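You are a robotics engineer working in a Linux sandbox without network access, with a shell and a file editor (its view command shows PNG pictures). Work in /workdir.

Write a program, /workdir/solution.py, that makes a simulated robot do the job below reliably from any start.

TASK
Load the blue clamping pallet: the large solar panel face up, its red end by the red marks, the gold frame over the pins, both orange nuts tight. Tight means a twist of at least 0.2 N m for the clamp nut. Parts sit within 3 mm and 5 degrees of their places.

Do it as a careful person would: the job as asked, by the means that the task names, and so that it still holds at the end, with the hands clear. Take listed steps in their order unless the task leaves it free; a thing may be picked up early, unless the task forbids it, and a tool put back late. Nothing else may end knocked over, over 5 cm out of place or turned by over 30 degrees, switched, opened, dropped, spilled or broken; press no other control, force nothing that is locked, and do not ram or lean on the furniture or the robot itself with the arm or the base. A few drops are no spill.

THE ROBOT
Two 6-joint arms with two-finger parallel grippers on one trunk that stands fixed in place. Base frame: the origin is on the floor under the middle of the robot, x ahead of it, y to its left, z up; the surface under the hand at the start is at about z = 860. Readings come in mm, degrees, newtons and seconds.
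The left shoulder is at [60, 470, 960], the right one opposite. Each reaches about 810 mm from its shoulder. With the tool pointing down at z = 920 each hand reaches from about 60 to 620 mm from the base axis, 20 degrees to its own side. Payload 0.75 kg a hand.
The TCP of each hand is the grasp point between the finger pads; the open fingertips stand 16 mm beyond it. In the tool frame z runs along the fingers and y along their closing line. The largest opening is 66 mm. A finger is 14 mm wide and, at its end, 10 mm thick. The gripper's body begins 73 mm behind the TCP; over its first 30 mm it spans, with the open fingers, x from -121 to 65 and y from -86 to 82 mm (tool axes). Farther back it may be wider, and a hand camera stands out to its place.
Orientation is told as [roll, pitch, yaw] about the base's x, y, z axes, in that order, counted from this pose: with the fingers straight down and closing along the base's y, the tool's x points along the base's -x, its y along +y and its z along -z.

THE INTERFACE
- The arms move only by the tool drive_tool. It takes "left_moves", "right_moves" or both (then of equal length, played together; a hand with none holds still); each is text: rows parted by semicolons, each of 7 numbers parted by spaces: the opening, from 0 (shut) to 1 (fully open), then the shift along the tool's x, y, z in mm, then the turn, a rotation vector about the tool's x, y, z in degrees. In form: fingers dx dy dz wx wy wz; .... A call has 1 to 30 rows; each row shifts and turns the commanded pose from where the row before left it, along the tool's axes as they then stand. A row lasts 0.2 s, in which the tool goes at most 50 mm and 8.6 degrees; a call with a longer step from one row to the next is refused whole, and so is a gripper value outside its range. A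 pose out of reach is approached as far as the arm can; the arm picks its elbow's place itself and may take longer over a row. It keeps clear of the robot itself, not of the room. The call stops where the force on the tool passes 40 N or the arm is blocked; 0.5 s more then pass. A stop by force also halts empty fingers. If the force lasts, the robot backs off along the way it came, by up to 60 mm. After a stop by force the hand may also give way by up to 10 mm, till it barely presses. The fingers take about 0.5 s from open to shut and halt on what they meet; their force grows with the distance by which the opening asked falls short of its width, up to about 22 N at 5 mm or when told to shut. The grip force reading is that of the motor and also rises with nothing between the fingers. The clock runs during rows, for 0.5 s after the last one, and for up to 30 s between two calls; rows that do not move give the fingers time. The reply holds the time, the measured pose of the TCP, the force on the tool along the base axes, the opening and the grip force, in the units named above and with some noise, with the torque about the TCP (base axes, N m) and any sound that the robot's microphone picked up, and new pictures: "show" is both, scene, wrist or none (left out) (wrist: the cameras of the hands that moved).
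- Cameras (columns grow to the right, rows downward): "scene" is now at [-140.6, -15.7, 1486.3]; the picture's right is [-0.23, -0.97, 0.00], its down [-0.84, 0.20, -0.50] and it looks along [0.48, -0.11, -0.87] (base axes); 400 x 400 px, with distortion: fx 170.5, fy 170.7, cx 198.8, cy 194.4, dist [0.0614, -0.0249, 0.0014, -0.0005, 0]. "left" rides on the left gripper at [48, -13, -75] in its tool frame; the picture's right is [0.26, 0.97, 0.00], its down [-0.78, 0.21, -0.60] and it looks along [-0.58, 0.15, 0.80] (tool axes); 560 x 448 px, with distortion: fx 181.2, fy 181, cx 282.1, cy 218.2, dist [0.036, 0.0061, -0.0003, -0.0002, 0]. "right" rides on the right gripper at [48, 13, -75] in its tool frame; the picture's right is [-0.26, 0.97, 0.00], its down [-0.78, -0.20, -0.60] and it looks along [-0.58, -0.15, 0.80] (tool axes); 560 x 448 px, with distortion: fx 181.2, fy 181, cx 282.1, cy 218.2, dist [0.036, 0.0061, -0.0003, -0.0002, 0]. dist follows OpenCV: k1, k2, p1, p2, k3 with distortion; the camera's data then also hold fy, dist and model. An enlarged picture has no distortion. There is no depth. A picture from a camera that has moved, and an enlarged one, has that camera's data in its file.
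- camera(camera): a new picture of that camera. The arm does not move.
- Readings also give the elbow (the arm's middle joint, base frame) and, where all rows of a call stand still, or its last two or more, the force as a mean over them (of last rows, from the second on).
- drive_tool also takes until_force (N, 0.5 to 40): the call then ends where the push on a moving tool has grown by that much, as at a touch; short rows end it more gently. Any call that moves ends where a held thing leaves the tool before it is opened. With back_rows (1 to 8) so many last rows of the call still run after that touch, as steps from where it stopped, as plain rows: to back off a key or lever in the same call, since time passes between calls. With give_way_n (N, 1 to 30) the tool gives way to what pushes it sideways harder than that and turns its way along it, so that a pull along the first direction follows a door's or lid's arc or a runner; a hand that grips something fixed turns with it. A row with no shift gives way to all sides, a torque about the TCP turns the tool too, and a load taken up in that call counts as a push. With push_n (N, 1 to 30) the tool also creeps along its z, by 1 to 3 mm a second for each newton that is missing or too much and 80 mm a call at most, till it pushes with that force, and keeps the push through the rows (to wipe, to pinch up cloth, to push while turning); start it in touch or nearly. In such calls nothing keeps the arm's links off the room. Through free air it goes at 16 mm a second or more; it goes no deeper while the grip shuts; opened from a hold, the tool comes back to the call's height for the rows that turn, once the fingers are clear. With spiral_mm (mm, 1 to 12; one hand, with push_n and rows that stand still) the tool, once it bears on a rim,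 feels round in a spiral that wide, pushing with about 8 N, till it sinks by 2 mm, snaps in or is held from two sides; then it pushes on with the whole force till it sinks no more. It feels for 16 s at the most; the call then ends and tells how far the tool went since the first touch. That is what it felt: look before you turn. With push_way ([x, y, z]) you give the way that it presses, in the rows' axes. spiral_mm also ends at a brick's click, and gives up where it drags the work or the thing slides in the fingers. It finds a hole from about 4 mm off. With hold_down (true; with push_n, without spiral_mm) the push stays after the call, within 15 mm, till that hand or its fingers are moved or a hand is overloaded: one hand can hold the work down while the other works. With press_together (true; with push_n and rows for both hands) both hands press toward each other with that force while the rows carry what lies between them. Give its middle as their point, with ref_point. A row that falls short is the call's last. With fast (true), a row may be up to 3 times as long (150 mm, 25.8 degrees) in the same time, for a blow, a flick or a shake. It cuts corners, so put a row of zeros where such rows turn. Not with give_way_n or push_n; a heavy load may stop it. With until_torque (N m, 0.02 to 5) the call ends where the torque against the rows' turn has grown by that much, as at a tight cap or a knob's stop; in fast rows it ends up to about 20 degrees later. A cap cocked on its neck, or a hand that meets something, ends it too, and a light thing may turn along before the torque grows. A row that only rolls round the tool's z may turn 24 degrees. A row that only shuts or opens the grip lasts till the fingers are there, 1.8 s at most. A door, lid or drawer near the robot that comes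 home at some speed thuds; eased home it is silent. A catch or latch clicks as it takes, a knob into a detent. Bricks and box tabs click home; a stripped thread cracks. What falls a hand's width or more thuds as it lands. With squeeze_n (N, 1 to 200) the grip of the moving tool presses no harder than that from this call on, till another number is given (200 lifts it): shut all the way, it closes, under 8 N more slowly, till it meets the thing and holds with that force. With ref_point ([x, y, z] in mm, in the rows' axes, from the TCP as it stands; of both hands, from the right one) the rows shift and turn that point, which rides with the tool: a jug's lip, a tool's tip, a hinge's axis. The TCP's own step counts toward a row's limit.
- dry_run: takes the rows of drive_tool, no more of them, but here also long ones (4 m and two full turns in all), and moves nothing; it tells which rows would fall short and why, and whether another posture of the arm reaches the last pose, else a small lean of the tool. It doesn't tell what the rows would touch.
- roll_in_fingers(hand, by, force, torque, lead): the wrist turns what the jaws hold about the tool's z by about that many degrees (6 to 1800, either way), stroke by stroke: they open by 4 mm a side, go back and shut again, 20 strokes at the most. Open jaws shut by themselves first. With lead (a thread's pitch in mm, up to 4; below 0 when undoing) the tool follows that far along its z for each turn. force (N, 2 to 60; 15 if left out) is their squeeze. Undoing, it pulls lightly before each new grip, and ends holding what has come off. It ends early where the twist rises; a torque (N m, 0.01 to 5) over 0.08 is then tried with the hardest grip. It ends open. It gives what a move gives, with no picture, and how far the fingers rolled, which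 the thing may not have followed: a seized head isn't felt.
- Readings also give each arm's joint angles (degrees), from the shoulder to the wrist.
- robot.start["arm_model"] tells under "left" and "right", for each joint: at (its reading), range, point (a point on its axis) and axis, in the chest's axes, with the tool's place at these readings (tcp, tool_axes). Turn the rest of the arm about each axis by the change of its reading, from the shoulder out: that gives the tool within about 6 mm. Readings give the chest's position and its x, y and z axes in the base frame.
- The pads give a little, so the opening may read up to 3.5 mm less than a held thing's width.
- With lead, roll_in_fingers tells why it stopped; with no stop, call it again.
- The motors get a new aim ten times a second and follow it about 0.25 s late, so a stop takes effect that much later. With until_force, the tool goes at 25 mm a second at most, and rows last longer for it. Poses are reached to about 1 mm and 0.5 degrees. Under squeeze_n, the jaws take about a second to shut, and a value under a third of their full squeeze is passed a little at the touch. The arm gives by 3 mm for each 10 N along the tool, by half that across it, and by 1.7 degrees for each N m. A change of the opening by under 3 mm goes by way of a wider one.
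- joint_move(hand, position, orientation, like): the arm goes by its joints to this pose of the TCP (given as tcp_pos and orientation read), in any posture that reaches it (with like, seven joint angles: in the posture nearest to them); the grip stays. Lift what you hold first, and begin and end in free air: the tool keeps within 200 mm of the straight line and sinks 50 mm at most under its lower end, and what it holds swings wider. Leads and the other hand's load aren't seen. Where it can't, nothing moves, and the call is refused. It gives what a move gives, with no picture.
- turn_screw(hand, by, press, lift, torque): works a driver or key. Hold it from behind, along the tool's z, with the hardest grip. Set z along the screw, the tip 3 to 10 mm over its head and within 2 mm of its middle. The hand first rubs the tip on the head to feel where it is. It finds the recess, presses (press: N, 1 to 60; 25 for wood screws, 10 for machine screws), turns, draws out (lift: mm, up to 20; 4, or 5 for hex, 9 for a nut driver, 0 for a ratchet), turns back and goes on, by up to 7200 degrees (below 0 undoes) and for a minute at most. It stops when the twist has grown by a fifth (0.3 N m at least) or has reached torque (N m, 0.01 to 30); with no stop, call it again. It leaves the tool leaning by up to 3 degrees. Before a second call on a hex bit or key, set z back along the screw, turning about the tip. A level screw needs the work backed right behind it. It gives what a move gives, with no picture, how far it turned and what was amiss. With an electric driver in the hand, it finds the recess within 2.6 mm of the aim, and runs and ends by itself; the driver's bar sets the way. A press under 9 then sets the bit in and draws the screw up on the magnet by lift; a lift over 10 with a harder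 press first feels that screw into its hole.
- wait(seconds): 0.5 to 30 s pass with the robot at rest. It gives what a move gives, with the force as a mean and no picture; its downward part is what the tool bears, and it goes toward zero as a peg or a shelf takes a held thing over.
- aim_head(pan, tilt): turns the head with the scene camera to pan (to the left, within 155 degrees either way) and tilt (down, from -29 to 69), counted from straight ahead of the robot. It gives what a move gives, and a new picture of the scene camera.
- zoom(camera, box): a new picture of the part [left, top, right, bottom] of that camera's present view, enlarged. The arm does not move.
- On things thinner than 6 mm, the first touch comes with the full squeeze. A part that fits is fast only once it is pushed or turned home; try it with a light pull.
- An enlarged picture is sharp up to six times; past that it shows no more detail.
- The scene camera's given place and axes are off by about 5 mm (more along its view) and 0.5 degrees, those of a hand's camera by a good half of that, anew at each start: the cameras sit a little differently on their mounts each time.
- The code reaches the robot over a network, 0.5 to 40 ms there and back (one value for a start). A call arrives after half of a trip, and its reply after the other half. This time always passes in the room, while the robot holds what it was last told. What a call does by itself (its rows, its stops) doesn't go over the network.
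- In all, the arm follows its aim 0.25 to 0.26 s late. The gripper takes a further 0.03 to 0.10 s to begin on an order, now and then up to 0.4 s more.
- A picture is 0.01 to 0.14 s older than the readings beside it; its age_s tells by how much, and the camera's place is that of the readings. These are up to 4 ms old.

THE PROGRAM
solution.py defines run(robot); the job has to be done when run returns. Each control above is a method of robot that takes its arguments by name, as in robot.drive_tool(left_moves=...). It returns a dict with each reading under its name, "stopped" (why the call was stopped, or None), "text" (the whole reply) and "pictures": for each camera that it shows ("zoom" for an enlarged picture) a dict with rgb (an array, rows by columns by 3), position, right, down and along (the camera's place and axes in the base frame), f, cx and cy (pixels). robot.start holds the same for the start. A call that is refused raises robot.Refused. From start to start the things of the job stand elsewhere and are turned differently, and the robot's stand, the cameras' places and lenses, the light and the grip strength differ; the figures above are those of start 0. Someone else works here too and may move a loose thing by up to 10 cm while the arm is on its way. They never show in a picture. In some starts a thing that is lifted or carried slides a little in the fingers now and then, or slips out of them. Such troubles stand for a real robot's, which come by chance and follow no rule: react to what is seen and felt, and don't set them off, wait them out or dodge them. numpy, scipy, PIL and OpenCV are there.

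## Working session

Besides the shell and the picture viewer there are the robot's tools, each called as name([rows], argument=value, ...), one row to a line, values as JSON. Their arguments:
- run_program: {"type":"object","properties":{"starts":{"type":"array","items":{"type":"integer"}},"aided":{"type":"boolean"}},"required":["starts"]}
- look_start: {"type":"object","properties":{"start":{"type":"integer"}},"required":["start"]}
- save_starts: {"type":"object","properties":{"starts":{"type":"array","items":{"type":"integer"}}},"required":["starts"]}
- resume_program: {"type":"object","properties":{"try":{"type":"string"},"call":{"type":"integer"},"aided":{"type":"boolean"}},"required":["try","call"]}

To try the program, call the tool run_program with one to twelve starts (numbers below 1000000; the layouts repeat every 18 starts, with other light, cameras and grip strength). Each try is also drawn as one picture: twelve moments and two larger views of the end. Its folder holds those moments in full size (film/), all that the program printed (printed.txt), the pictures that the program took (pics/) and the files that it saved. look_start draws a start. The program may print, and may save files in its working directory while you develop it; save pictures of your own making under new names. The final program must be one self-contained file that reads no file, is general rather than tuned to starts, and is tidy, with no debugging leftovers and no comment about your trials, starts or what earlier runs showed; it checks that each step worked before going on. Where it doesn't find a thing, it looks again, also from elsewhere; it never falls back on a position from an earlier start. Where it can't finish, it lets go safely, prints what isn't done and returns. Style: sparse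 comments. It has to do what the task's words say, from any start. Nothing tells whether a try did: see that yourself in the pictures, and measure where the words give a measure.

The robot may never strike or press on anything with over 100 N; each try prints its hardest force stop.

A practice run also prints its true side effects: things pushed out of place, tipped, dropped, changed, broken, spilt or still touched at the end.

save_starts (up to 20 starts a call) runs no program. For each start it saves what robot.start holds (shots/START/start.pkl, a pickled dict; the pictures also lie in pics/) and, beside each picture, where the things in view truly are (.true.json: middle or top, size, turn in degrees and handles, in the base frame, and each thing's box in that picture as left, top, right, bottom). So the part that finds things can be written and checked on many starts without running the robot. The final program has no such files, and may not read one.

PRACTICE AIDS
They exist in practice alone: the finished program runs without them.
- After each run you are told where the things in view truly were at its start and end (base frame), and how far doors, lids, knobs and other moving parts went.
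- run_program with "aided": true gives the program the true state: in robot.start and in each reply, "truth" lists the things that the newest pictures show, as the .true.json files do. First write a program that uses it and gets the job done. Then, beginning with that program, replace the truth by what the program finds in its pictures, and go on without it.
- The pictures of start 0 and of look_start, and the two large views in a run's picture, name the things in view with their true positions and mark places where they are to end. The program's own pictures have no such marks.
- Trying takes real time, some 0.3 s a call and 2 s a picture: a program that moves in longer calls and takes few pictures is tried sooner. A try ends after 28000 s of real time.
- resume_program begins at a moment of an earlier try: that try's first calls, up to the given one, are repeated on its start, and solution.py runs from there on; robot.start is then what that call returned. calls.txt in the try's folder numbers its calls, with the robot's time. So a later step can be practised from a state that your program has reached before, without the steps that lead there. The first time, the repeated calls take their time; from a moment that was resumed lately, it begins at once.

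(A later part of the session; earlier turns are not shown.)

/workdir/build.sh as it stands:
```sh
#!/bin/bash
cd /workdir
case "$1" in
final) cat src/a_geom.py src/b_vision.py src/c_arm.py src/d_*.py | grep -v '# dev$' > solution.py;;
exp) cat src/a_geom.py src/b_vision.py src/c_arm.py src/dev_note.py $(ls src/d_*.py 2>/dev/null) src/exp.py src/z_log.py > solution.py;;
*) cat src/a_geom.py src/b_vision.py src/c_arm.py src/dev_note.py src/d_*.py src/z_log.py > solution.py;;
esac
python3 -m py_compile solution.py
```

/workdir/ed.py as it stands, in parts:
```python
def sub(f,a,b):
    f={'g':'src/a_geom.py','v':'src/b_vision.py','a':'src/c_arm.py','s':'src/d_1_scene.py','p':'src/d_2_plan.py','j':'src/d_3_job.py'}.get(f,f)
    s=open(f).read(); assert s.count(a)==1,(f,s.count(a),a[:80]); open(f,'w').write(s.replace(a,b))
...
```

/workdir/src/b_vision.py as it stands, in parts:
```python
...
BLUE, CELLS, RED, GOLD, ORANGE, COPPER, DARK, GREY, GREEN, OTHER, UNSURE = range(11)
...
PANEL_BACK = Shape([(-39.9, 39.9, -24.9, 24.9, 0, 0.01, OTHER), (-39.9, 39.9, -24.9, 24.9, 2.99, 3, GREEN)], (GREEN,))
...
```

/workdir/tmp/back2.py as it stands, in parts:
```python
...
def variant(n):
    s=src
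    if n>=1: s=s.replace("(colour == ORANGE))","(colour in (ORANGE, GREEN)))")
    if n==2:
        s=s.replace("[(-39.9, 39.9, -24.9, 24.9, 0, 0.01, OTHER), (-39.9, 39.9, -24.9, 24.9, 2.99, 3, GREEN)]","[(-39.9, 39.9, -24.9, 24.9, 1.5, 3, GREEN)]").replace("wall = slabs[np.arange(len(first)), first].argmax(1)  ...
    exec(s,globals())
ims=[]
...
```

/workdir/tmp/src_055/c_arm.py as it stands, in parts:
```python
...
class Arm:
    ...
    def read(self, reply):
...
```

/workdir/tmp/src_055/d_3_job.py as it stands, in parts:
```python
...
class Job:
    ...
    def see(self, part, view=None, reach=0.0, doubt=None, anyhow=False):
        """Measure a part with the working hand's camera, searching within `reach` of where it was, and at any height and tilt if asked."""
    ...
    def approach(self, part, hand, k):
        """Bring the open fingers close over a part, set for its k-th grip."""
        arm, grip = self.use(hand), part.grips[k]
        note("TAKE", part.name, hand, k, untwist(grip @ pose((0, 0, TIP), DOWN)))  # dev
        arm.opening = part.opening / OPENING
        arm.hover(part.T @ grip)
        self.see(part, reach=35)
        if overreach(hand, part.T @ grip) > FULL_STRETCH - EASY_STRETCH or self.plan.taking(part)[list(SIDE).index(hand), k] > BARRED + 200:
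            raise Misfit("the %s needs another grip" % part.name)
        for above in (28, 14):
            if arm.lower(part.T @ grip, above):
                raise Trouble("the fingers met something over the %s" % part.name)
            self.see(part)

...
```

```bash
cd /workdir && python3 - <<'EOF'
s=open('tmp/back2.py').read()
a=s.index('    if n>=1');b=s.index('    exec(s,globals())')
s=s[:a]+'''    if n>=1: s=s.replace("2.99, 3, GREEN","2.999, 3, GREEN")
    if n==2: s=s.replace("(colour == ORANGE))","(colour in (ORANGE, GREEN)))")
'''+s[b:]
open('tmp/back2.py','w').write(s)
EOF
python3 tmp/back2.py 055_start122 055_start110 055_start114 055_start125 | sed 's/array//g' | cut -c1-150
```

```text
055_start122 ["centre': [456.0, -29.0, 872.0], 'size': [80.0, 50.0, 3.0], 'yaw': -34.0, 'tilt': 165, 'foot_top_z': [860.0, 883.0]}]"]
   14 0 (([436.8, -22. ,  32.1, 137.6,  17.3,  12.4]), 114, 0.97, ([ 3.4, 13. ,  7.6,  9.7,  2.2,  4. ]))
   14 1 (([447.2, -21.7,  12.6, 147.2,  11.7, -10.4]), 204, 0.66, ([0.1, 0.3, 0.4, 0.5, 0.5, 0.4]))
   14 2 (([447.2, -21.7,  12.5, 147.2,  11.7, -10.3]), 200, 0.65, ([0.1, 0.4, 0.4, 0.5, 0.5, 0.5]))
   20 0 (([463.7, -21.4,   9.7, 146.8,  11.8,  -8.4]), 222, 0.91, ([0.8, 0.1, 0.2, 0.6, 0.4, 0.1]))
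   20 1 (([461.5, -20. ,  10.6, 146.7,  10.7,  -7.6]), 276, 0.8, ([0.3, 0.1, 0.2, 0.3, 0.1, 0.2]))
   20 2 (([461.5, -20. ,  10.6, 146.7,  10.7,  -7.6]), 276, 0.8, ([0.3, 0.1, 0.2, 0.3, 0.1, 0.2]))
   24 0 (([435.1, -21.3,  30.5, 137.7,  17.3,  12.6]), 112, 0.95, ([ 3.4, 13. ,  7.7,  9.7,  2.3,  4. ]))
   24 1 (([435.1, -21.3,  30.5, 137.7,  17.3,  12.6]), 161, 0.64, ([ 3.4, 13. ,  7.7,  9.7,  2.2,  4. ]))
   24 2 (([435.1, -21.3,  30.5, 137.7,  17.3,  12.6]), 161, 0.64, ([ 3.4, 13. ,  7.7,  9.7,  2.2,  4. ]))
   27 0 None
   27 1 None
   27 2 None
   30 0 (([436.1, -22. ,  31.8, 137.6,  17.1,  12.2]), 112, 0.94, ([ 3.5, 13. ,  7.7,  9.6,  2.3,  4.1]))
   30 1 (([436.1, -22. ,  31.8, 137.6,  17.1,  12.2]), 160, 0.63, ([ 3.5, 13. ,  7.7,  9.6,  2.3,  4.1]))
   30 2 (([436.1, -22. ,  31.8, 137.6,  17.1,  12.2]), 160, 0.63, ([ 3.5, 13. ,  7.7,  9.6,  2.3,  4.1]))
055_start110 ["centre': [536.0, -149.0, 861.0], 'size': [80.0, 50.0, 3.0], 'yaw': 172.0, 'tilt': 180, 'foot_top_z': [860.0, 863.0]}]"]
   14 0 (([ 540.1, -155.1,    0.5,  170.4,   -0. ,    0. ]), 234, 0.91, ([0.3, 0.2, 0.5, 0.5, 0.4, 0.1]))
   14 1 (([ 540.1, -155.1,    0.5,  170.4,    0. ,    0.1]), 306, 0.89, ([0.2, 0.2, 0.4, 0.4, 0.3, 0.1]))
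   14 2 (([ 540.1, -155.1,    0.5,  170.4,    0. ,    0.1]), 306, 0.89, ([0.2, 0.2, 0.4, 0.4, 0.3, 0.1]))
   17 0 (([ 539.9, -151.4,   -0.5,  171. ,   -0.1,   -1.2]), 204, 0.83, ([0.7, 0.1, 0.3, 0.7, 0.4, 0.1]))
   17 1 (([ 538.2, -151.1,   -0.1,  171.4,   -1.2,   -1.2]), 274, 0.8, ([0.2, 0.1, 0.2, 0.3, 0.1, 0.1]))
   17 2 (([ 538.2, -151.1,   -0.1,  171.4,   -1.2,   -1.2]), 274, 0.8, ([0.2, 0.1, 0.2, 0.3, 0.1, 0.1]))
   19 0 (([ 540.2, -151.9,   -0.9,  171.1,   -0. ,   -0.7]), 157, 0.82, ([0.6, 0. , 0.2, 0.7, 0.2, 0.1]))
   19 1 (([ 539.2, -151.7,   -0.3,  171.1,   -0.4,   -2.5]), 228, 0.66, ([0.2, 0. , 0.2, 0.7, 0.1, 0.1]))
   19 2 (([ 540.2, -151.9,   -0.9,  171.1,   -0. ,   -0.8]), 222, 0.65, ([0.5, 0. , 0.2, 0.6, 0.2, 0.1]))
   20 0 (([ 540.6, -149.8,   -0.4,  170.6,   -0. ,   -0.8]), 100, 0.73, ([0.7, 0.1, 0.2, 0.7, 0.2, 0.1]))
   20 1 (([ 540. , -149.8,   -0.3,  170.6,   -0.2,   -1. ]), 162, 0.59, ([0.2, 0.1, 0.1, 0.4, 0.1, 0.1]))
   20 2 (([ 540.6, -149.8,   -0.4,  170.6,   -0. ,   -0.8]), 156, 0.57, ([0.5, 0.1, 0.1, 0.5, 0.2, 0.1]))
   21 0 None
   21 1 (([ 535.6, -150.3,   50.7,  171.8,   -0.9,   -1.6]), 150, 0.54, ([0.2, 0.1, 0.1, 0.2, 0.1, 0.2]))
   21 2 (([ 535.6, -150.3,   50.7,  171.8,   -1. ,   -1.6]), 148, 0.53, ([0.2, 0.1, 0.1, 0.2, 0.1, 0.2]))
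055_start114 ["centre': [415.0, -195.0, 871.0], 'size': [80.0, 50.0, 3.0], 'yaw': 149.0, 'tilt': 167, 'foot_top_z': [860.0, 883.0]}]"]
   14 0 (([ 414.8, -189.2,   12.9,  149.2,   12. ,   -3. ]), 133, 0.88, ([0.5, 1.3, 1. , 1. , 0.7, 0.5]))
   14 1 (([ 414.5, -189.5,   13.2,  149.4,   11.9,   -3.4]), 208, 0.6, ([0.3, 0.6, 0.6, 0.5, 0.4, 0.3]))
   14 2 (([ 414.6, -189.4,   13.1,  149.3,   12. ,   -3.2]), 208, 0.6, ([0.3, 0.6, 0.6, 0.5, 0.4, 0.3]))
   17 0 (([ 414.1, -184.5,   10.3,  149.1,   11.6,   -3. ]), 222, 0.91, ([0.6, 0.1, 0.2, 0.6, 0.4, 0.1]))
   17 1 (([ 414.3, -184.7,   10.3,  149.1,   11.7,   -3.1]), 274, 0.8, ([0.2, 0. , 0.1, 0.4, 0.1, 0.1]))
   17 2 (([ 414.2, -184.6,   10.3,  149.1,   11.6,   -3.1]), 258, 0.75, ([0.6, 0. , 0.2, 0.4, 0.4, 0.1]))
   19 0 (([ 413.8, -185.6,   10.4,  149.5,   11.4,   -2.9]), 178, 0.93, ([0.5, 0. , 0.1, 0.3, 0.2, 0.1]))
   19 1 (([ 414.2, -185.8,   10.3,  149.5,   11.5,   -3.1]), 288, 0.84, ([0.1, 0. , 0.1, 0.2, 0.1, 0.1]))
   19 2 (([ 413.9, -185.6,   10.4,  149.5,   11.4,   -2.9]), 270, 0.78, ([0.4, 0. , 0.1, 0.2, 0.1, 0.1]))
   20 0 (([ 414.7, -186.4,   10.4,  149.8,   11.4,   -2.9]), 123, 0.89, ([0.6, 0.1, 0.1, 0.3, 0.2, 0.1]))
   20 1 (([ 414.7, -186.5,   10.5,  149.8,   11.4,   -3.1]), 220, 0.8, ([0.2, 0. , 0.1, 0.1, 0.1, 0.1]))
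   20 2 (([ 414.7, -186.4,   10.4,  149.8,   11.3,   -2.9]), 196, 0.72, ([0.5, 0. , 0.1, 0.2, 0.1, 0.1]))
   21 0 (([ 412.9, -187.9,   59.2,  149.6,   11.8,   -2.7]), 118, 0.85, ([0.5, 0.1, 0.1, 0.4, 0.2, 0.1]))
   21 1 (([ 412.8, -187.8,   59.2,  149.6,   11.7,   -2.6]), 206, 0.75, ([0.1, 0. , 0.1, 0.2, 0.1, 0.1]))
   21 2 (([ 410.2, -186.6,   59.8,  150.8,   10.3,   -2.6]), 238, 0.86, ([0.2, 0.1, 0.1, 0.1, 0.1, 0.1]))
055_start125 ["centre': [313.0, 18.0, 861.0], 'size': [80.0, 50.0, 3.0], 'yaw': 124.0, 'tilt': 180, 'foot_top_z': [860.0, 863.0]}]"]
   32 0 (([311.9,  18.8,  -0.9, -57.2,  -0.8,  -0.7]), 112, 0.74, ([0.1, 0.7, 0.6, 1.1, 0.5, 0.3]))
   32 1 (([311.5,  18.4,  -0.5, -57.3,  -1.7,  -0.8]), 256, 0.74, ([0.1, 0.2, 0.3, 0.3, 0.3, 0.2]))
   32 2 (([311.5,  18.4,  -0.5, -57.3,  -1.7,  -0.8]), 256, 0.74, ([0.1, 0.2, 0.3, 0.3, 0.3, 0.2]))
   36 0 (([312. ,  14.1,   0.2, -56.8,  -0.4,  -0. ]), 245, 1.0, ([0.6, 0. , 0.2, 0.6, 0.4, 0.1]))
   36 1 (([311.1,  15.5,   0.4, -56.9,  -0.9,   1. ]), 330, 0.96, ([0.2, 0. , 0.2, 0.3, 0.1, 0.1]))
   36 2 (([311.1,  15.5,   0.4, -56.9,  -0.9,   1. ]), 330, 0.96, ([0.2, 0. , 0.2, 0.3, 0.1, 0.1]))
   38 0 (([311.8,  14. ,   0.1, -56.8,  -0.4,   0.1]), 187, 0.97, ([0.5, 0. , 0.1, 0.3, 0.2, 0.1]))
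   38 1 (([312. ,  13.8,   0. , -56.7,  -0.4,  -0.1]), 294, 0.85, ([0.1, 0. , 0.1, 0.2, 0.1, 0.1]))
   38 2 (([310.5,  16. ,   0.2, -56.6,  -1.1,   1. ]), 292, 0.85, ([0.2, 0. , 0.1, 0.2, 0.1, 0.1]))
   39 0 (([312. ,  12.8,   1.1, -56.9,  -0.6,   0.5]), 122, 0.89, ([0.6, 0. , 0.1, 0.3, 0.2, 0.1]))
   39 1 (([312.2,  12.4,   1. , -56.8,  -0.6,   0.4]), 200, 0.73, ([0.2, 0. , 0.1, 0.2, 0.1, 0.1]))
   39 2 (([312. ,  12.8,   1.1, -56.9,  -0.6,   0.5]), 190, 0.69, ([0.5, 0. , 0.1, 0.2, 0.1, 0.1]))
   40 0 (([312.3,  13.4,  52.3, -56.6,  -0.2,   0.1]), 95, 0.71, ([0.8, 0.1, 0.1, 0.3, 0.2, 0.1]))
   40 1 (([309.4,  16.8,  53. , -57.5,  -0.3,   1.2]), 196, 0.73, ([0.2, 0.1, 0.1, 0.1, 0.1, 0.1]))
   40 2 (([309.5,  16.8,  53. , -57.5,  -0.3,   1.2]), 185, 0.69, ([0.2, 0.1, 0.1, 0.1, 0.1, 0.1]))
```

```bash
cd /workdir && cat > tmp/e1.py <<'EOF'
exec(open('/workdir/ed.py').read())
sub('j','''        self.see(part, reach=35)
        if overreach''','''        self.see(part, reach=35, anyhow=part.shape is PANEL_BACK)
        if overreach''')
EOF
python3 tmp/e1.py && ./build.sh && cat src/dev_note.py src/z_log.py lg.sh; ls runs/050_start136
```

```text
np.set_printoptions(precision=2, suppress=True, linewidth=200)
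CALL = [0]
def note(*a):
    if not globals().get("REPLAY") or CALL[0] >= REPLAY[1] - 1:
        print("#%d" % CALL[0], *[round(float(x), 2) if isinstance(x, (float, np.floating)) else x for x in a])
def truth(r, name): return [t for t in r.get('truth', []) if t['name'] == name]
def brief(T): return np.r_[T[:3, 3] - (0, 0, TABLE), yaw_of(T), np.degrees(T[:2, 2])]
VIEWS = []
LOUD = False
def shape_name(shape): return ([k for k, v in globals().items() if v is shape] + ["pallet_with_panel(%.2f,%.2f)" % tuple(shape.boxes[-1, :4].reshape(2, 2).mean(1) - (36.2, 0)) if len(shape.boxes) > 9 and shape.boxes[-1, 0] > 0 else "pallet_with_panel(%.2f,%.2f)" % tuple(shape.boxes[-1, :4].reshape(2, 2).mean(1) + (36.2, 0))])[0]
def tr(a):
    r = LAST[0]
    p = truth(r, "clamping pallet"); n = [t for t in truth(r, "clamp nut") if t["centre"][2] > 880]
    return [("true", t["centre"], t["yaw"]) for t in p] + [(t["centre"][2], wrap(t["yaw"] - p[0]["yaw"])) for t in n if p]
LAST = [{}]

import pickle as _pk, glob as _gl
REPLAY = globals().get("REPLAY")
class _Rec:
    def __init__(s,robot):
        s._r=robot;s.Refused=robot.Refused;s.old=[]
        if REPLAY: s.old=_pk.load(open(_gl.glob('/workdir/runs/%s*/calls.pkl'%REPLAY[0])[0],'rb'))[:REPLAY[1]+1]
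        s.start=s.old[0][2] if s.old else robot.start;s.log=[('start',{},s.start)]
    def __getattr__(s,n):
        f=getattr(s._r,n)
        def g(**k):
            i=len(s.log)
            if i<len(s.old):
                assert s.old[i][0]==n,(i,n,s.old[i][0]);r=s.old[i][2]
            else: r=f(**k)
            s.log.append((n,k,r));CALL[0]=i;LAST[0]=r;return r
        return g
_run=run
def run(robot):
    rec=_Rec(robot)
    import sys,io
    out=sys.stdout;sys.stdout=log=open('log.txt','w',buffering=1)
    try: _run(rec)
    except Exception:
        import traceback;print(traceback.format_exc());print('TROUBLE CRASH',traceback.format_exc()[-120:].replace(chr(10),' '))
    finally:
        sys.stdout=out;log.close();L=open('log.txt').read().splitlines();T=[l.replace('TROUBLE the ','')[:60] for l in L if 'TROUBLE' in l];print(len(T),'troubles:',' | '.join(T[:4]),'||',L[-1][:90])
        _pk.dump(rec.log,open('calls.pkl','wb'));_pk.dump(VIEWS,open('views.pkl','wb'))
#!/bin/bash
# lg.sh RUN [from to] : the log without fits; with a range, in full
d=$(ls -d /workdir/runs/$1* | head -1)
if [ -z "$2" ]; then grep -v "seek\|  fit\|twist\|regrip\|  down\|  shut\|  held\|camera" $d/log.txt | cut -c1-170
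else awk -v a=$2 -v b=$3 '{n=substr($1,2)+0; if(n>=a&&n<=b) print}' $d/log.txt | sed 's/array//g; s/  */ /g' | cut -c1-190; fi
calls.txt
film
film.png
pics
printed.txt
solution.py
```

run_program(starts=[142,143,144,145,146,147,148,149,150,151,152,153])

```text
start 142: the program ran to its end; ended at 755 s after 707 calls; force stops 0; side effects: none; picture: runs/056_start142/film.png
truly, at the start (base frame, mm): clamping pallet middle [376.0, 121.0, 878.0], turned -148.0 degrees; large solar panel middle [400.0, -38.0, 869.0], turned -92.0 degrees; clamp frame middle [351.0, 278.0, 864.0], turned 160.0 degrees; clamp nut middle [372.0, 414.0, 867.0], turned 83.0 degrees; clamp nut middle [475.0, 316.0, 867.0], turned -120.0 degrees; belt switch middle [575.0, 305.0, 924.0], turned to 50.0 degrees (shut 0.0, open 100.0); rubber stamp middle [555.0, -212.0, 890.0], turned -2.0 degrees; stopper switch middle [575.0, 250.0, 924.0], turned to 0.0 degrees (shut 0.0, open 90.0); ink pad middle [553.0, -150.0, 865.0], turned -90.0 degrees; ribbed parts board middle [363.0, -96.0, 867.0], turned -59.0 degrees; main switch middle [575.0, 85.0, 923.0], turned to 90.0 degrees (shut 0.0, open 90.0); pass bin middle [680.0, -165.0, 877.0], turned -90.0 degrees
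truly, at the end (base frame, mm): clamping pallet middle [366.0, 124.0, 878.0], turned -154.0 degrees; large solar panel middle [366.0, 124.0, 879.0], turned -154.0 degrees; clamp frame middle [366.0, 123.0, 885.0], turned -154.0 degrees; clamp nut middle [421.0, 150.0, 896.0], turned 10.0 degrees; clamp nut middle [312.0, 97.0, 896.0], turned 46.0 degrees; belt switch middle [575.0, 305.0, 924.0], turned to 50.0 degrees (shut 0.0, open 100.0); stopper switch middle [575.0, 250.0, 924.0], turned to 0.0 degrees (shut 0.0, open 90.0); rubber stamp middle [555.0, -212.0, 890.0], turned -2.0 degrees; ribbed parts board middle [363.0, -96.0, 867.0], turned -59.0 degrees; reset button middle [575.0, 140.0, 917.0], slid to -0.0 (shut 0.0, open 4.0); ink pad middle [553.0, -150.0, 865.0], turned -90.0 degrees
truly, parts that move: belt switch turns from 0 (shut) to 100 (open) degrees: 50 at the start, 50 to 50 on the way, 50 at the end; stopper switch turns from 0 (shut) to 90 (open) degrees: 0 at the start, 0 to 0 on the way, 0 at the end; main switch turns from 0 (shut) to 90 (open) degrees: 90 at the start, 90 to 90 on the way, 90 at the end; clamp switch turns from 0 (shut) to 90 (open) degrees: 0 at the start, 0 to 0 on the way, 0 at the end; reset button slides from 0 (shut) to 4 (open) mm: -0 at the start, -0 to -0 on the way, -0 at the end; emergency stop button slides from 0 (shut) to 8 (open) mm: 0 at the start, 0 to 0 on the way, 0 at the end; test button slides from 0 (shut) to 4 (open) mm: -0 at the start, -0 to -0 on the way, -0 at the end
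0 troubles:  || The pallet is loaded and both nuts are tight.

start 143: the program ran to its end; ended at 922 s after 800 calls; force stops 0; side effects: none; picture: runs/056_start143/film.png
truly, at the start (base frame, mm): clamping pallet middle [426.0, 0.0, 878.0], turned -89.0 degrees; large solar panel middle [510.0, -144.0, 861.0], turned 102.0 degrees; clamp frame middle [411.0, 193.0, 864.0], turned -93.0 degrees; clamp nut middle [398.0, 346.0, 867.0], turned 97.0 degrees; clamp nut middle [480.0, 262.0, 867.0], turned 179.0 degrees; ribbed parts board middle [410.0, -210.0, 867.0], turned -90.0 degrees; emergency stop button middle [625.0, -80.0, 939.0], slid to 0.0 (shut 0.0, open 8.0); main switch middle [625.0, -15.0, 923.0], turned to 90.0 degrees (shut 0.0, open 90.0); wiping sponge middle [600.0, -172.0, 871.0]; reset button middle [625.0, 40.0, 917.0], slid to -0.0 (shut 0.0, open 4.0); belt switch middle [625.0, 205.0, 924.0], turned to 50.0 degrees (shut 0.0, open 100.0); stopper switch middle [625.0, 150.0, 924.0], turned to 0.0 degrees (shut 0.0, open 90.0); clamp switch middle [625.0, 95.0, 924.0], turned to 0.0 degrees (shut 0.0, open 90.0); ink pad middle [603.0, -250.0, 865.0], turned -90.0 degrees; rubber stamp middle [605.0, -312.0, 890.0], turned -2.0 degrees
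truly, at the end (base frame, mm): clamping pallet middle [431.0, 1.0, 878.0], turned -88.0 degrees; large solar panel middle [431.0, 1.0, 879.0], turned -88.0 degrees; clamp frame middle [431.0, 1.0, 885.0], turned -88.0 degrees; clamp nut middle [429.0, 62.0, 896.0], turned 170.0 degrees; clamp nut middle [433.0, -60.0, 896.0], turned 8.0 degrees; ribbed parts board middle [410.0, -210.0, 867.0], turned -90.0 degrees; rubber stamp middle [605.0, -312.0, 890.0], turned -2.0 degrees; ink pad middle [603.0, -250.0, 865.0], turned -90.0 degrees; belt switch middle [625.0, 205.0, 924.0], turned to 50.0 degrees (shut 0.0, open 100.0)
truly, parts that move: emergency stop button slides from 0 (shut) to 8 (open) mm: 0 at the start, 0 to 0 on the way, 0 at the end; main switch turns from 0 (shut) to 90 (open) degrees: 90 at the start, 90 to 90 on the way, 90 at the end; reset button slides from 0 (shut) to 4 (open) mm: -0 at the start, -0 to -0 on the way, -0 at the end; belt switch turns from 0 (shut) to 100 (open) degrees: 50 at the start, 50 to 50 on the way, 50 at the end; stopper switch turns from 0 (shut) to 90 (open) degrees: 0 at the start, 0 to 0 on the way, 0 at the end; clamp switch turns from 0 (shut) to 90 (open) degrees: 0 at the start, 0 to 0 on the way, 0 at the end; supplies cupboard door turns from 0 (shut) to 110 (open) degrees: 0 at the start, 0 to 0 on the way, 0 at the end; test button slides from 0 (shut) to 4 (open) mm: -0 at the start, -0 to -0 on the way, -0 at the end
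1 troubles: #70 panel is not where it was || The pallet is loaded and both nuts are tight.

start 144: the program ran to its end; ended at 884 s after 774 calls; force stops 0; side effects: none; picture: runs/056_start144/film.png
truly, at the start (base frame, mm): clamping pallet middle [358.0, -75.0, 878.0], turned 7.0 degrees; large solar panel middle [311.0, -206.0, 875.0], turned -82.0 degrees; clamp frame middle [420.0, 52.0, 864.0], turned -8.0 degrees; clamp nut middle [450.0, 145.0, 867.0], turned 6.0 degrees; clamp nut middle [434.0, 195.0, 867.0], turned -55.0 degrees; ribbed parts board middle [337.0, -259.0, 867.0], turned -92.0 degrees; belt switch middle [575.0, 155.0, 924.0], turned to 50.0 degrees (shut 0.0, open 100.0); stopper switch middle [575.0, 100.0, 924.0], turned to 0.0 degrees (shut 0.0, open 90.0); clamp switch middle [575.0, 45.0, 924.0], turned to 0.0 degrees (shut 0.0, open 90.0); emergency stop button middle [575.0, -130.0, 939.0], slid to 0.0 (shut 0.0, open 8.0); reset button middle [575.0, -10.0, 917.0], slid to -0.0 (shut 0.0, open 4.0); main switch middle [575.0, -65.0, 923.0], turned to 90.0 degrees (shut 0.0, open 90.0); wiping sponge middle [550.0, -222.0, 871.0]; ink pad middle [553.0, -300.0, 865.0], turned -90.0 degrees; rubber stamp middle [555.0, -362.0, 890.0], turned -2.0 degrees
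truly, at the end (base frame, mm): clamping pallet middle [362.0, -72.0, 878.0], turned 6.0 degrees; large solar panel middle [361.0, -72.0, 879.0], turned 6.0 degrees; clamp frame middle [362.0, -72.0, 885.0], turned 6.0 degrees; clamp nut middle [422.0, -66.0, 896.0], turned 110.0 degrees; clamp nut middle [301.0, -78.0, 896.0], turned -60.0 degrees; ribbed parts board middle [338.0, -259.0, 867.0], turned -92.0 degrees; rubber stamp middle [555.0, -362.0, 890.0], turned -2.0 degrees; ink pad middle [553.0, -300.0, 865.0], turned -90.0 degrees; wiping sponge middle [550.0, -222.0, 871.0]; belt switch middle [575.0, 155.0, 924.0], turned to 50.0 degrees (shut 0.0, open 100.0); emergency stop button middle [575.0, -130.0, 939.0], slid to 0.0 (shut 0.0, open 8.0); pass bin middle [680.0, -315.0, 877.0], turned -90.0 degrees
truly, parts that move: belt switch turns from 0 (shut) to 100 (open) degrees: 50 at the start, 50 to 50 on the way, 50 at the end; stopper switch turns from 0 (shut) to 90 (open) degrees: 0 at the start, 0 to 0 on the way, 0 at the end; clamp switch turns from 0 (shut) to 90 (open) degrees: 0 at the start, 0 to 0 on the way, 0 at the end; emergency stop button slides from 0 (shut) to 8 (open) mm: 0 at the start, 0 to 0 on the way, 0 at the end; reset button slides from 0 (shut) to 4 (open) mm: -0 at the start, -0 to -0 on the way, -0 at the end; main switch turns from 0 (shut) to 90 (open) degrees: 90 at the start, 90 to 90 on the way, 90 at the end; supplies cupboard door turns from 0 (shut) to 110 (open) degrees: 0 at the start, 0 to 0 on the way, 0 at the end; test button slides from 0 (shut) to 4 (open) mm: -0 at the start, -0 to -0 on the way, -0 at the end
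0 troubles:  || The pallet is loaded and both nuts are tight.

start 145: the program ran to its end; ended at 1109 s after 348 calls; force stops 0; side effects: none; picture: runs/056_start145/film.png
truly, at the start (base frame, mm): clamping pallet middle [426.0, 39.0, 878.0], turned -78.0 degrees; large solar panel middle [403.0, -198.0, 872.0], turned 76.0 degrees; clamp frame middle [551.0, 50.0, 864.0], turned 79.0 degrees; clamp nut middle [447.0, 208.0, 867.0], turned -37.0 degrees; clamp nut middle [573.0, 273.0, 867.0], turned -64.0 degrees; ribbed parts board middle [453.0, -185.0, 867.0], turned -116.0 degrees; stopper switch middle [675.0, 200.0, 924.0], turned to 0.0 degrees (shut 0.0, open 90.0); clamp switch middle [675.0, 145.0, 924.0], turned to 0.0 degrees (shut 0.0, open 90.0); emergency stop button middle [675.0, -30.0, 939.0], slid to 0.0 (shut 0.0, open 8.0); wiping sponge middle [650.0, -122.0, 871.0]; belt switch middle [675.0, 255.0, 924.0], turned to 50.0 degrees (shut 0.0, open 100.0); reset button middle [675.0, 90.0, 917.0], slid to -0.0 (shut 0.0, open 4.0); ink pad middle [653.0, -200.0, 865.0], turned -90.0 degrees; main switch middle [675.0, 35.0, 923.0], turned to 90.0 degrees (shut 0.0, open 90.0)
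truly, at the end (base frame, mm): clamping pallet middle [426.0, 39.0, 878.0], turned -78.0 degrees; large solar panel middle [353.0, -30.0, 865.0], turned -9.0 degrees; clamp frame middle [551.0, 50.0, 864.0], turned 79.0 degrees; clamp nut middle [447.0, 208.0, 867.0], turned -37.0 degrees; clamp nut middle [573.0, 273.0, 867.0], turned -64.0 degrees; ribbed parts board middle [453.0, -185.0, 867.0], turned -116.0 degrees; belt switch middle [675.0, 255.0, 924.0], turned to 50.0 degrees (shut 0.0, open 100.0); rubber stamp middle [655.0, -262.0, 890.0], turned -2.0 degrees
truly, parts that move: stopper switch turns from 0 (shut) to 90 (open) degrees: 0 at the start, 0 to 0 on the way, 0 at the end; clamp switch turns from 0 (shut) to 90 (open) degrees: 0 at the start, 0 to 0 on the way, 0 at the end; emergency stop button slides from 0 (shut) to 8 (open) mm: 0 at the start, 0 to 0 on the way, 0 at the end; belt switch turns from 0 (shut) to 100 (open) degrees: 50 at the start, 50 to 50 on the way, 50 at the end; reset button slides from 0 (shut) to 4 (open) mm: -0 at the start, -0 to -0 on the way, -0 at the end; main switch turns from 0 (shut) to 90 (open) degrees: 90 at the start, 90 to 90 on the way, 90 at the end
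25 troubles: #56 right arm was stopped: stopped in row 16 (right hand): t | #72 panel cannot be found | #84 panel cannot be found | #96 panel cannot be found || Not done: panel, frame, nut, nut. Last trouble: the panel cannot be found.

start 146: the program ran to its end; ended at 827 s after 749 calls; force stops 0; side effects: none; picture: runs/056_start146/film.png
truly, at the start (base frame, mm): clamping pallet middle [501.0, 54.0, 878.0], turned 81.0 degrees; large solar panel middle [494.0, -188.0, 864.0], turned 20.0 degrees; clamp frame middle [350.0, 107.0, 864.0], turned 71.0 degrees; clamp nut middle [343.0, 241.0, 867.0], turned 117.0 degrees; clamp nut middle [410.0, 249.0, 867.0], turned -102.0 degrees; ribbed parts board middle [407.0, -216.0, 867.0], turned -83.0 degrees; emergency stop button middle [625.0, -30.0, 939.0], slid to 0.0 (shut 0.0, open 8.0); wiping sponge middle [600.0, -122.0, 871.0]; main switch middle [625.0, 35.0, 923.0], turned to 90.0 degrees (shut 0.0, open 90.0); stopper switch middle [625.0, 200.0, 924.0], turned to 0.0 degrees (shut 0.0, open 90.0); belt switch middle [625.0, 255.0, 924.0], turned to 50.0 degrees (shut 0.0, open 100.0); clamp switch middle [625.0, 145.0, 924.0], turned to 0.0 degrees (shut 0.0, open 90.0); ink pad middle [603.0, -200.0, 865.0], turned -90.0 degrees; reset button middle [625.0, 90.0, 917.0], slid to -0.0 (shut 0.0, open 4.0); rubber stamp middle [605.0, -262.0, 890.0], turned -2.0 degrees
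truly, at the end (base frame, mm): clamping pallet middle [503.0, 61.0, 878.0], turned 78.0 degrees; large solar panel middle [502.0, 60.0, 879.0], turned 79.0 degrees; clamp frame middle [503.0, 60.0, 885.0], turned 79.0 degrees; clamp nut middle [490.0, 1.0, 896.0], turned -16.0 degrees; clamp nut middle [515.0, 120.0, 896.0], turned -79.0 degrees; ribbed parts board middle [407.0, -216.0, 867.0], turned -83.0 degrees; belt switch middle [625.0, 255.0, 924.0], turned to 50.0 degrees (shut 0.0, open 100.0); rubber stamp middle [605.0, -262.0, 890.0], turned -2.0 degrees; stopper switch middle [625.0, 200.0, 924.0], turned to 0.0 degrees (shut 0.0, open 90.0); ink pad middle [603.0, -200.0, 865.0], turned -90.0 degrees
truly, parts that move: emergency stop button slides from 0 (shut) to 8 (open) mm: 0 at the start, 0 to 0 on the way, 0 at the end; main switch turns from 0 (shut) to 90 (open) degrees: 90 at the start, 90 to 90 on the way, 90 at the end; stopper switch turns from 0 (shut) to 90 (open) degrees: 0 at the start, 0 to 0 on the way, 0 at the end; belt switch turns from 0 (shut) to 100 (open) degrees: 50 at the start, 50 to 50 on the way, 50 at the end; clamp switch turns from 0 (shut) to 90 (open) degrees: 0 at the start, 0 to 0 on the way, 0 at the end; reset button slides from 0 (shut) to 4 (open) mm: -0 at the start, -0 to -0 on the way, -0 at the end; test button slides from 0 (shut) to 4 (open) mm: -0 at the start, -0 to -0 on the way, -0 at the end; supplies cupboard door turns from 0 (shut) to 110 (open) degrees: 0 at the start, 0 to 0 on the way, 0 at the end
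0 troubles:  || The pallet is loaded and both nuts are tight.

start 147: the program ran to its end; ended at 1042 s after 996 calls; force stops 0; side effects: none; picture: runs/056_start147/film.png
truly, at the start (base frame, mm): clamping pallet middle [373.0, -69.0, 878.0], turned 17.0 degrees; large solar panel middle [308.0, -323.0, 875.0], turned 61.0 degrees; clamp frame middle [411.0, 69.0, 864.0], turned -11.0 degrees; clamp nut middle [395.0, 197.0, 867.0], turned 176.0 degrees; clamp nut middle [461.0, 155.0, 867.0], turned -3.0 degrees; ribbed parts board middle [331.0, -283.0, 867.0], turned -92.0 degrees; emergency stop button middle [575.0, -130.0, 939.0], slid to 0.0 (shut 0.0, open 8.0); main switch middle [575.0, -65.0, 923.0], turned to 90.0 degrees (shut 0.0, open 90.0); stopper switch middle [575.0, 100.0, 924.0], turned to 0.0 degrees (shut 0.0, open 90.0); belt switch middle [575.0, 155.0, 924.0], turned to 50.0 degrees (shut 0.0, open 100.0); reset button middle [575.0, -10.0, 917.0], slid to -0.0 (shut 0.0, open 4.0); clamp switch middle [575.0, 45.0, 924.0], turned to 0.0 degrees (shut 0.0, open 90.0); wiping sponge middle [550.0, -222.0, 871.0]; ink pad middle [553.0, -300.0, 865.0], turned -90.0 degrees; rubber stamp middle [555.0, -362.0, 890.0], turned -2.0 degrees
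truly, at the end (base frame, mm): clamping pallet middle [377.0, -65.0, 878.0], turned 18.0 degrees; large solar panel middle [377.0, -65.0, 879.0], turned 18.0 degrees; clamp frame middle [377.0, -65.0, 885.0], turned 18.0 degrees; clamp nut middle [319.0, -84.0, 896.0], turned 104.0 degrees; clamp nut middle [435.0, -45.0, 896.0], turned -129.0 degrees; ribbed parts board middle [330.0, -284.0, 867.0], turned -92.0 degrees; rubber stamp middle [555.0, -362.0, 890.0], turned -2.0 degrees; ink pad middle [553.0, -300.0, 865.0], turned -90.0 degrees; wiping sponge middle [550.0, -222.0, 871.0]; belt switch middle [575.0, 155.0, 924.0], turned to 50.0 degrees (shut 0.0, open 100.0); emergency stop button middle [575.0, -130.0, 939.0], slid to 0.0 (shut 0.0, open 8.0); pass bin middle [680.0, -315.0, 877.0], turned -90.0 degrees
truly, parts that move: emergency stop button slides from 0 (shut) to 8 (open) mm: 0 at the start, 0 to 0 on the way, 0 at the end; main switch turns from 0 (shut) to 90 (open) degrees: 90 at the start, 90 to 90 on the way, 90 at the end; stopper switch turns from 0 (shut) to 90 (open) degrees: 0 at the start, 0 to 0 on the way, 0 at the end; belt switch turns from 0 (shut) to 100 (open) degrees: 50 at the start, 50 to 50 on the way, 50 at the end; reset button slides from 0 (shut) to 4 (open) mm: -0 at the start, -0 to -0 on the way, -0 at the end; clamp switch turns from 0 (shut) to 90 (open) degrees: 0 at the start, 0 to 0 on the way, 0 at the end; supplies cupboard door turns from 0 (shut) to 110 (open) degrees: 0 at the start, 0 to 0 on the way, 0 at the end; test button slides from 0 (shut) to 4 (open) mm: -0 at the start, -0 to -0 on the way, -0 at the end
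2 troubles: #19 panel is not where it was | #33 panel is not where it was || The pallet is loaded and both nuts are tight.

start 148: the program ran to its end; ended at 1000 s after 883 calls; force stops 0; side effects: none; picture: runs/056_start148/film.png
truly, at the start (base frame, mm): clamping pallet middle [552.0, -3.0, 878.0], turned -124.0 degrees; large solar panel middle [457.0, -212.0, 871.0], turned -21.0 degrees; clamp frame middle [565.0, 171.0, 864.0], turned 179.0 degrees; clamp nut middle [489.0, 254.0, 867.0], turned 125.0 degrees; clamp nut middle [423.0, 270.0, 867.0], turned -144.0 degrees; ribbed parts board middle [504.0, -215.0, 867.0], turned -88.0 degrees
truly, at the end (base frame, mm): clamping pallet middle [550.0, 0.0, 878.0], turned -123.0 degrees; large solar panel middle [549.0, -1.0, 879.0], turned -122.0 degrees; clamp frame middle [550.0, -1.0, 885.0], turned -122.0 degrees; clamp nut middle [517.0, -52.0, 896.0], turned 161.0 degrees; clamp nut middle [583.0, 51.0, 896.0], turned 12.0 degrees; ribbed parts board middle [502.0, -219.0, 867.0], turned -88.0 degrees
truly, parts that move: belt switch turns from 0 (shut) to 100 (open) degrees: 50 at the start, 50 to 50 on the way, 50 at the end; stopper switch turns from 0 (shut) to 90 (open) degrees: 0 at the start, 0 to 0 on the way, 0 at the end; emergency stop button slides from 0 (shut) to 8 (open) mm: 0 at the start, 0 to 0 on the way, 0 at the end; main switch turns from 0 (shut) to 90 (open) degrees: 90 at the start, 90 to 90 on the way, 90 at the end; reset button slides from 0 (shut) to 4 (open) mm: -0 at the start, -0 to -0 on the way, -0 at the end; clamp switch turns from 0 (shut) to 90 (open) degrees: 0 at the start, 0 to 0 on the way, 0 at the end; supplies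 cupboard door turns from 0 (shut) to 110 (open) degrees: 0 at the start, 0 to 0 on the way, 0 at the end; test button slides from 0 (shut) to 4 (open) mm: -0 at the start, -0 to -0 on the way, -0 at the end
2 troubles: #69 right arm was stopped: stopped in row 1 (right hand): th | #192 left arm was stopped: stopped in row 11 (left hand): th || The pallet is loaded and both nuts are tight.

start 149: the program ran to its end; ended at 794 s after 716 calls; force stops 0; side effects: none; picture: runs/056_start149/film.png
truly, at the start (base frame, mm): clamping pallet middle [332.0, 39.0, 878.0], turned -114.0 degrees; large solar panel middle [338.0, -197.0, 869.0], turned 114.0 degrees; clamp frame middle [425.0, 211.0, 864.0], turned 174.0 degrees; clamp nut middle [287.0, 230.0, 867.0], turned 169.0 degrees; clamp nut middle [333.0, 290.0, 867.0], turned 87.0 degrees; belt switch middle [575.0, 255.0, 924.0], turned to 50.0 degrees (shut 0.0, open 100.0); ribbed parts board middle [393.0, -202.0, 867.0], turned -78.0 degrees; stopper switch middle [575.0, 200.0, 924.0], turned to 0.0 degrees (shut 0.0, open 90.0); clamp switch middle [575.0, 145.0, 924.0], turned to 0.0 degrees (shut 0.0, open 90.0); emergency stop button middle [575.0, -30.0, 939.0], slid to 0.0 (shut 0.0, open 8.0); main switch middle [575.0, 35.0, 923.0], turned to 90.0 degrees (shut 0.0, open 90.0); reset button middle [575.0, 90.0, 917.0], slid to -0.0 (shut 0.0, open 4.0); wiping sponge middle [550.0, -122.0, 871.0]; ink pad middle [553.0, -200.0, 865.0], turned -90.0 degrees; rubber stamp middle [555.0, -262.0, 890.0], turned -2.0 degrees
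truly, at the end (base frame, mm): clamping pallet middle [331.0, 46.0, 878.0], turned -125.0 degrees; large solar panel middle [331.0, 46.0, 879.0], turned -125.0 degrees; clamp frame middle [331.0, 46.0, 885.0], turned -125.0 degrees; clamp nut middle [296.0, -5.0, 896.0], turned -70.0 degrees; clamp nut middle [365.0, 96.0, 896.0], turned 84.0 degrees; ribbed parts board middle [387.0, -204.0, 867.0], turned -75.0 degrees; belt switch middle [575.0, 255.0, 924.0], turned to 50.0 degrees (shut 0.0, open 100.0); rubber stamp middle [555.0, -262.0, 890.0], turned -2.0 degrees; stopper switch middle [575.0, 200.0, 924.0], turned to 0.0 degrees (shut 0.0, open 90.0); ink pad middle [553.0, -200.0, 865.0], turned -90.0 degrees; clamp switch middle [575.0, 145.0, 924.0], turned to 0.0 degrees (shut 0.0, open 90.0)
truly, parts that move: belt switch turns from 0 (shut) to 100 (open) degrees: 50 at the start, 50 to 50 on the way, 50 at the end; stopper switch turns from 0 (shut) to 90 (open) degrees: 0 at the start, 0 to 0 on the way, 0 at the end; clamp switch turns from 0 (shut) to 90 (open) degrees: 0 at the start, 0 to 0 on the way, 0 at the end; emergency stop button slides from 0 (shut) to 8 (open) mm: 0 at the start, 0 to 0 on the way, 0 at the end; main switch turns from 0 (shut) to 90 (open) degrees: 90 at the start, 90 to 90 on the way, 90 at the end; reset button slides from 0 (shut) to 4 (open) mm: -0 at the start, -0 to -0 on the way, -0 at the end; test button slides from 0 (shut) to 4 (open) mm: -0 at the start, -0 to -0 on the way, -0 at the end; supplies cupboard door turns from 0 (shut) to 110 (open) degrees: 0 at the start, 0 to 0 on the way, 0 at the end
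2 troubles: #45 right arm was stopped: stopped in row 9 (right hand): th | #173 left arm was stopped: stopped in row 14 (left hand): th || The pallet is loaded and both nuts are tight.

start 150: the program ran to its end; ended at 734 s after 646 calls; force stops 0; side effects: none; picture: runs/056_start150/film.png
truly, at the start (base frame, mm): clamping pallet middle [336.0, 29.0, 878.0], turned 105.0 degrees; large solar panel middle [383.0, -160.0, 875.0], turned 35.0 degrees; clamp frame middle [446.0, 162.0, 864.0], turned 88.0 degrees; clamp nut middle [382.0, 231.0, 867.0], turned 74.0 degrees; clamp nut middle [288.0, 259.0, 867.0], turned 15.0 degrees; belt switch middle [575.0, 205.0, 924.0], turned to 50.0 degrees (shut 0.0, open 100.0); stopper switch middle [575.0, 150.0, 924.0], turned to 0.0 degrees (shut 0.0, open 90.0); ribbed parts board middle [362.0, -202.0, 867.0], turned -101.0 degrees; clamp switch middle [575.0, 95.0, 924.0], turned to 0.0 degrees (shut 0.0, open 90.0); reset button middle [575.0, 40.0, 917.0], slid to -0.0 (shut 0.0, open 4.0); emergency stop button middle [575.0, -80.0, 939.0], slid to 0.0 (shut 0.0, open 8.0); main switch middle [575.0, -15.0, 923.0], turned to 90.0 degrees (shut 0.0, open 90.0); wiping sponge middle [550.0, -172.0, 871.0]; ink pad middle [553.0, -250.0, 865.0], turned -90.0 degrees; rubber stamp middle [555.0, -312.0, 890.0], turned -2.0 degrees; test button middle [771.0, 165.0, 905.0], slid to -0.0 (shut 0.0, open 4.0)
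truly, at the end (base frame, mm): clamping pallet middle [324.0, 33.0, 878.0], turned 113.0 degrees; large solar panel middle [324.0, 33.0, 879.0], turned 113.0 degrees; clamp frame middle [324.0, 32.0, 885.0], turned 113.0 degrees; clamp nut middle [348.0, -24.0, 896.0], turned -34.0 degrees; clamp nut middle [301.0, 89.0, 896.0], turned 6.0 degrees; ribbed parts board middle [362.0, -202.0, 867.0], turned -101.0 degrees; rubber stamp middle [555.0, -312.0, 890.0], turned -2.0 degrees; ink pad middle [553.0, -250.0, 865.0], turned -90.0 degrees; belt switch middle [575.0, 205.0, 924.0], turned to 50.0 degrees (shut 0.0, open 100.0); stopper switch middle [575.0, 150.0, 924.0], turned to 0.0 degrees (shut 0.0, open 90.0); wiping sponge middle [550.0, -172.0, 871.0]
truly, parts that move: belt switch turns from 0 (shut) to 100 (open) degrees: 50 at the start, 50 to 50 on the way, 50 at the end; stopper switch turns from 0 (shut) to 90 (open) degrees: 0 at the start, 0 to 0 on the way, 0 at the end; clamp switch turns from 0 (shut) to 90 (open) degrees: 0 at the start, 0 to 0 on the way, 0 at the end; reset button slides from 0 (shut) to 4 (open) mm: -0 at the start, -0 to -0 on the way, -0 at the end; emergency stop button slides from 0 (shut) to 8 (open) mm: 0 at the start, 0 to 0 on the way, 0 at the end; main switch turns from 0 (shut) to 90 (open) degrees: 90 at the start, 90 to 90 on the way, 90 at the end; test button slides from 0 (shut) to 4 (open) mm: -0 at the start, -0 to -0 on the way, -0 at the end; supplies cupboard door turns from 0 (shut) to 110 (open) degrees: 0 at the start, 0 to 0 on the way, 0 at the end
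1 troubles: #142 nut is not where it was || The pallet is loaded and both nuts are tight.

start 151: the program ran to its end; ended at 852 s after 720 calls; force stops 0; side effects: none; picture: runs/056_start151/film.png
truly, at the start (base frame, mm): clamping pallet middle [323.0, -24.0, 878.0], turned -77.0 degrees; large solar panel middle [471.0, -213.0, 861.0], turned -93.0 degrees; clamp frame middle [399.0, 165.0, 864.0], turned -12.0 degrees; clamp nut middle [346.0, 281.0, 867.0], turned 21.0 degrees; clamp nut middle [409.0, 273.0, 867.0], turned 26.0 degrees; ribbed parts board middle [360.0, -210.0, 867.0], turned -90.0 degrees; emergency stop button middle [575.0, -80.0, 939.0], slid to 0.0 (shut 0.0, open 8.0); main switch middle [575.0, -15.0, 923.0], turned to 90.0 degrees (shut 0.0, open 90.0); reset button middle [575.0, 40.0, 917.0], slid to -0.0 (shut 0.0, open 4.0); clamp switch middle [575.0, 95.0, 924.0], turned to 0.0 degrees (shut 0.0, open 90.0); belt switch middle [575.0, 205.0, 924.0], turned to 50.0 degrees (shut 0.0, open 100.0); stopper switch middle [575.0, 150.0, 924.0], turned to 0.0 degrees (shut 0.0, open 90.0); wiping sponge middle [550.0, -172.0, 871.0]; ink pad middle [553.0, -250.0, 865.0], turned -90.0 degrees; rubber stamp middle [555.0, -312.0, 890.0], turned -2.0 degrees
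truly, at the end (base frame, mm): clamping pallet middle [332.0, -22.0, 878.0], turned -72.0 degrees; large solar panel middle [333.0, -23.0, 879.0], turned -72.0 degrees; clamp frame middle [333.0, -22.0, 885.0], turned -72.0 degrees; clamp nut middle [314.0, 36.0, 896.0], turned -174.0 degrees; clamp nut middle [351.0, -81.0, 896.0], turned 43.0 degrees; ribbed parts board middle [360.0, -210.0, 867.0], turned -90.0 degrees; rubber stamp middle [555.0, -312.0, 890.0], turned -2.0 degrees; ink pad middle [553.0, -250.0, 865.0], turned -90.0 degrees; belt switch middle [575.0, 205.0, 924.0], turned to 50.0 degrees (shut 0.0, open 100.0); wiping sponge middle [550.0, -172.0, 871.0]; stopper switch middle [575.0, 150.0, 924.0], turned to 0.0 degrees (shut 0.0, open 90.0)
truly, parts that move: emergency stop button slides from 0 (shut) to 8 (open) mm: 0 at the start, 0 to 0 on the way, 0 at the end; main switch turns from 0 (shut) to 90 (open) degrees: 90 at the start, 90 to 90 on the way, 90 at the end; reset button slides from 0 (shut) to 4 (open) mm: -0 at the start, -0 to -0 on the way, -0 at the end; clamp switch turns from 0 (shut) to 90 (open) degrees: 0 at the start, 0 to 0 on the way, 0 at the end; belt switch turns from 0 (shut) to 100 (open) degrees: 50 at the start, 50 to 50 on the way, 50 at the end; stopper switch turns from 0 (shut) to 90 (open) degrees: 0 at the start, 0 to 0 on the way, 0 at the end; test button slides from 0 (shut) to 4 (open) mm: -0 at the start, -0 to -0 on the way, -0 at the end; supplies cupboard door turns from 0 (shut) to 110 (open) degrees: 0 at the start, 0 to 0 on the way, 0 at the end
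1 troubles: #507 nut is not held || The pallet is loaded and both nuts are tight.

start 152: the program ran to its end; ended at 1089 s after 958 calls; force stops 0; side effects: none; picture: runs/056_start152/film.png
truly, at the start (base frame, mm): clamping pallet middle [471.0, -78.0, 878.0], turned -103.0 degrees; large solar panel middle [449.0, -280.0, 869.0], turned 99.0 degrees; clamp frame middle [508.0, 84.0, 864.0], turned -9.0 degrees; clamp nut middle [445.0, 210.0, 867.0], turned 85.0 degrees; ribbed parts board middle [512.0, -289.0, 867.0], turned -67.0 degrees; emergency stop button middle [675.0, -130.0, 939.0], slid to 0.0 (shut 0.0, open 8.0); main switch middle [675.0, -65.0, 923.0], turned to 90.0 degrees (shut 0.0, open 90.0); wiping sponge middle [650.0, -222.0, 871.0]; reset button middle [675.0, -10.0, 917.0], slid to -0.0 (shut 0.0, open 4.0)
truly, at the end (base frame, mm): clamping pallet middle [470.0, -77.0, 878.0], turned -96.0 degrees; large solar panel middle [470.0, -77.0, 879.0], turned -96.0 degrees; clamp frame middle [470.0, -76.0, 885.0], turned -96.0 degrees; clamp nut middle [463.0, -137.0, 896.0], turned -45.0 degrees; clamp nut middle [476.0, -16.0, 896.0], turned -50.0 degrees; ribbed parts board middle [513.0, -289.0, 867.0], turned -67.0 degrees; rubber stamp middle [655.0, -362.0, 890.0], turned -2.0 degrees; ink pad middle [653.0, -300.0, 865.0], turned -90.0 degrees
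truly, parts that move: emergency stop button slides from 0 (shut) to 8 (open) mm: 0 at the start, 0 to 0 on the way, 0 at the end; main switch turns from 0 (shut) to 90 (open) degrees: 90 at the start, 90 to 90 on the way, 90 at the end; reset button slides from 0 (shut) to 4 (open) mm: -0 at the start, -0 to -0 on the way, -0 at the end; stopper switch turns from 0 (shut) to 90 (open) degrees: 0 at the start, 0 to 0 on the way, 0 at the end; belt switch turns from 0 (shut) to 100 (open) degrees: 50 at the start, 50 to 50 on the way, 50 at the end; supplies cupboard door turns from 0 (shut) to 110 (open) degrees: 0 at the start, 0 to 0 on the way, 0 at the end; clamp switch turns from 0 (shut) to 90 (open) degrees: 0 at the start, 0 to 0 on the way, 0 at the end; test button slides from 0 (shut) to 4 (open) mm: -0 at the start, -0 to -0 on the way, -0 at the end
3 troubles: #169 frame does not go into its place | #263 frame does not go into its place | #315 frame is not held || The pallet is loaded and both nuts are tight.

start 153: the program ran to its end; ended at 948 s after 850 calls; force stops 0; side effects: none; picture: runs/056_start153/film.png
truly, at the start (base frame, mm): clamping pallet middle [474.0, 65.0, 878.0], turned 15.0 degrees; large solar panel middle [428.0, -95.0, 871.0], turned -149.0 degrees; clamp frame middle [478.0, 246.0, 864.0], turned 16.0 degrees; clamp nut middle [399.0, 375.0, 867.0], turned -143.0 degrees; clamp nut middle [494.0, 444.0, 867.0], turned 171.0 degrees; belt switch middle [675.0, 305.0, 924.0], turned to 50.0 degrees (shut 0.0, open 100.0); stopper switch middle [675.0, 250.0, 924.0], turned to 0.0 degrees (shut 0.0, open 90.0); clamp switch middle [675.0, 195.0, 924.0], turned to 0.0 degrees (shut 0.0,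 open 90.0); rubber stamp middle [655.0, -212.0, 890.0], turned -2.0 degrees; ribbed parts board middle [492.0, -122.0, 867.0], turned -71.0 degrees; main switch middle [675.0, 85.0, 923.0], turned to 90.0 degrees (shut 0.0, open 90.0); ink pad middle [653.0, -150.0, 865.0], turned -90.0 degrees
truly, at the end (base frame, mm): clamping pallet middle [472.0, 63.0, 878.0], turned 19.0 degrees; large solar panel middle [472.0, 63.0, 879.0], turned 19.0 degrees; clamp frame middle [472.0, 63.0, 885.0], turned 19.0 degrees; clamp nut middle [530.0, 83.0, 896.0], turned 157.0 degrees; clamp nut middle [414.0, 43.0, 896.0], turned -55.0 degrees; belt switch middle [675.0, 305.0, 924.0], turned to 50.0 degrees (shut 0.0, open 100.0); ribbed parts board middle [494.0, -123.0, 867.0], turned -70.0 degrees; stopper switch middle [675.0, 250.0, 924.0], turned to 0.0 degrees (shut 0.0, open 90.0)
truly, parts that move: belt switch turns from 0 (shut) to 100 (open) degrees: 50 at the start, 50 to 50 on the way, 50 at the end; stopper switch turns from 0 (shut) to 90 (open) degrees: 0 at the start, 0 to 0 on the way, 0 at the end; clamp switch turns from 0 (shut) to 90 (open) degrees: 0 at the start, 0 to 0 on the way, 0 at the end; main switch turns from 0 (shut) to 90 (open) degrees: 90 at the start, 90 to 90 on the way, 90 at the end; emergency stop button slides from 0 (shut) to 8 (open) mm: 0 at the start, 0 to 0 on the way, 0 at the end; reset button slides from 0 (shut) to 4 (open) mm: -0 at the start, -0 to -0 on the way, -0 at the end; test button slides from 0 (shut) to 4 (open) mm: -0 at the start, -0 to -0 on the way, -0 at the end; supplies cupboard door turns from 0 (shut) to 110 (open) degrees: 0 at the start, 0 to 0 on the way, 0 at the end
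0 troubles:  || The pallet is loaded and both nuts are tight.
```

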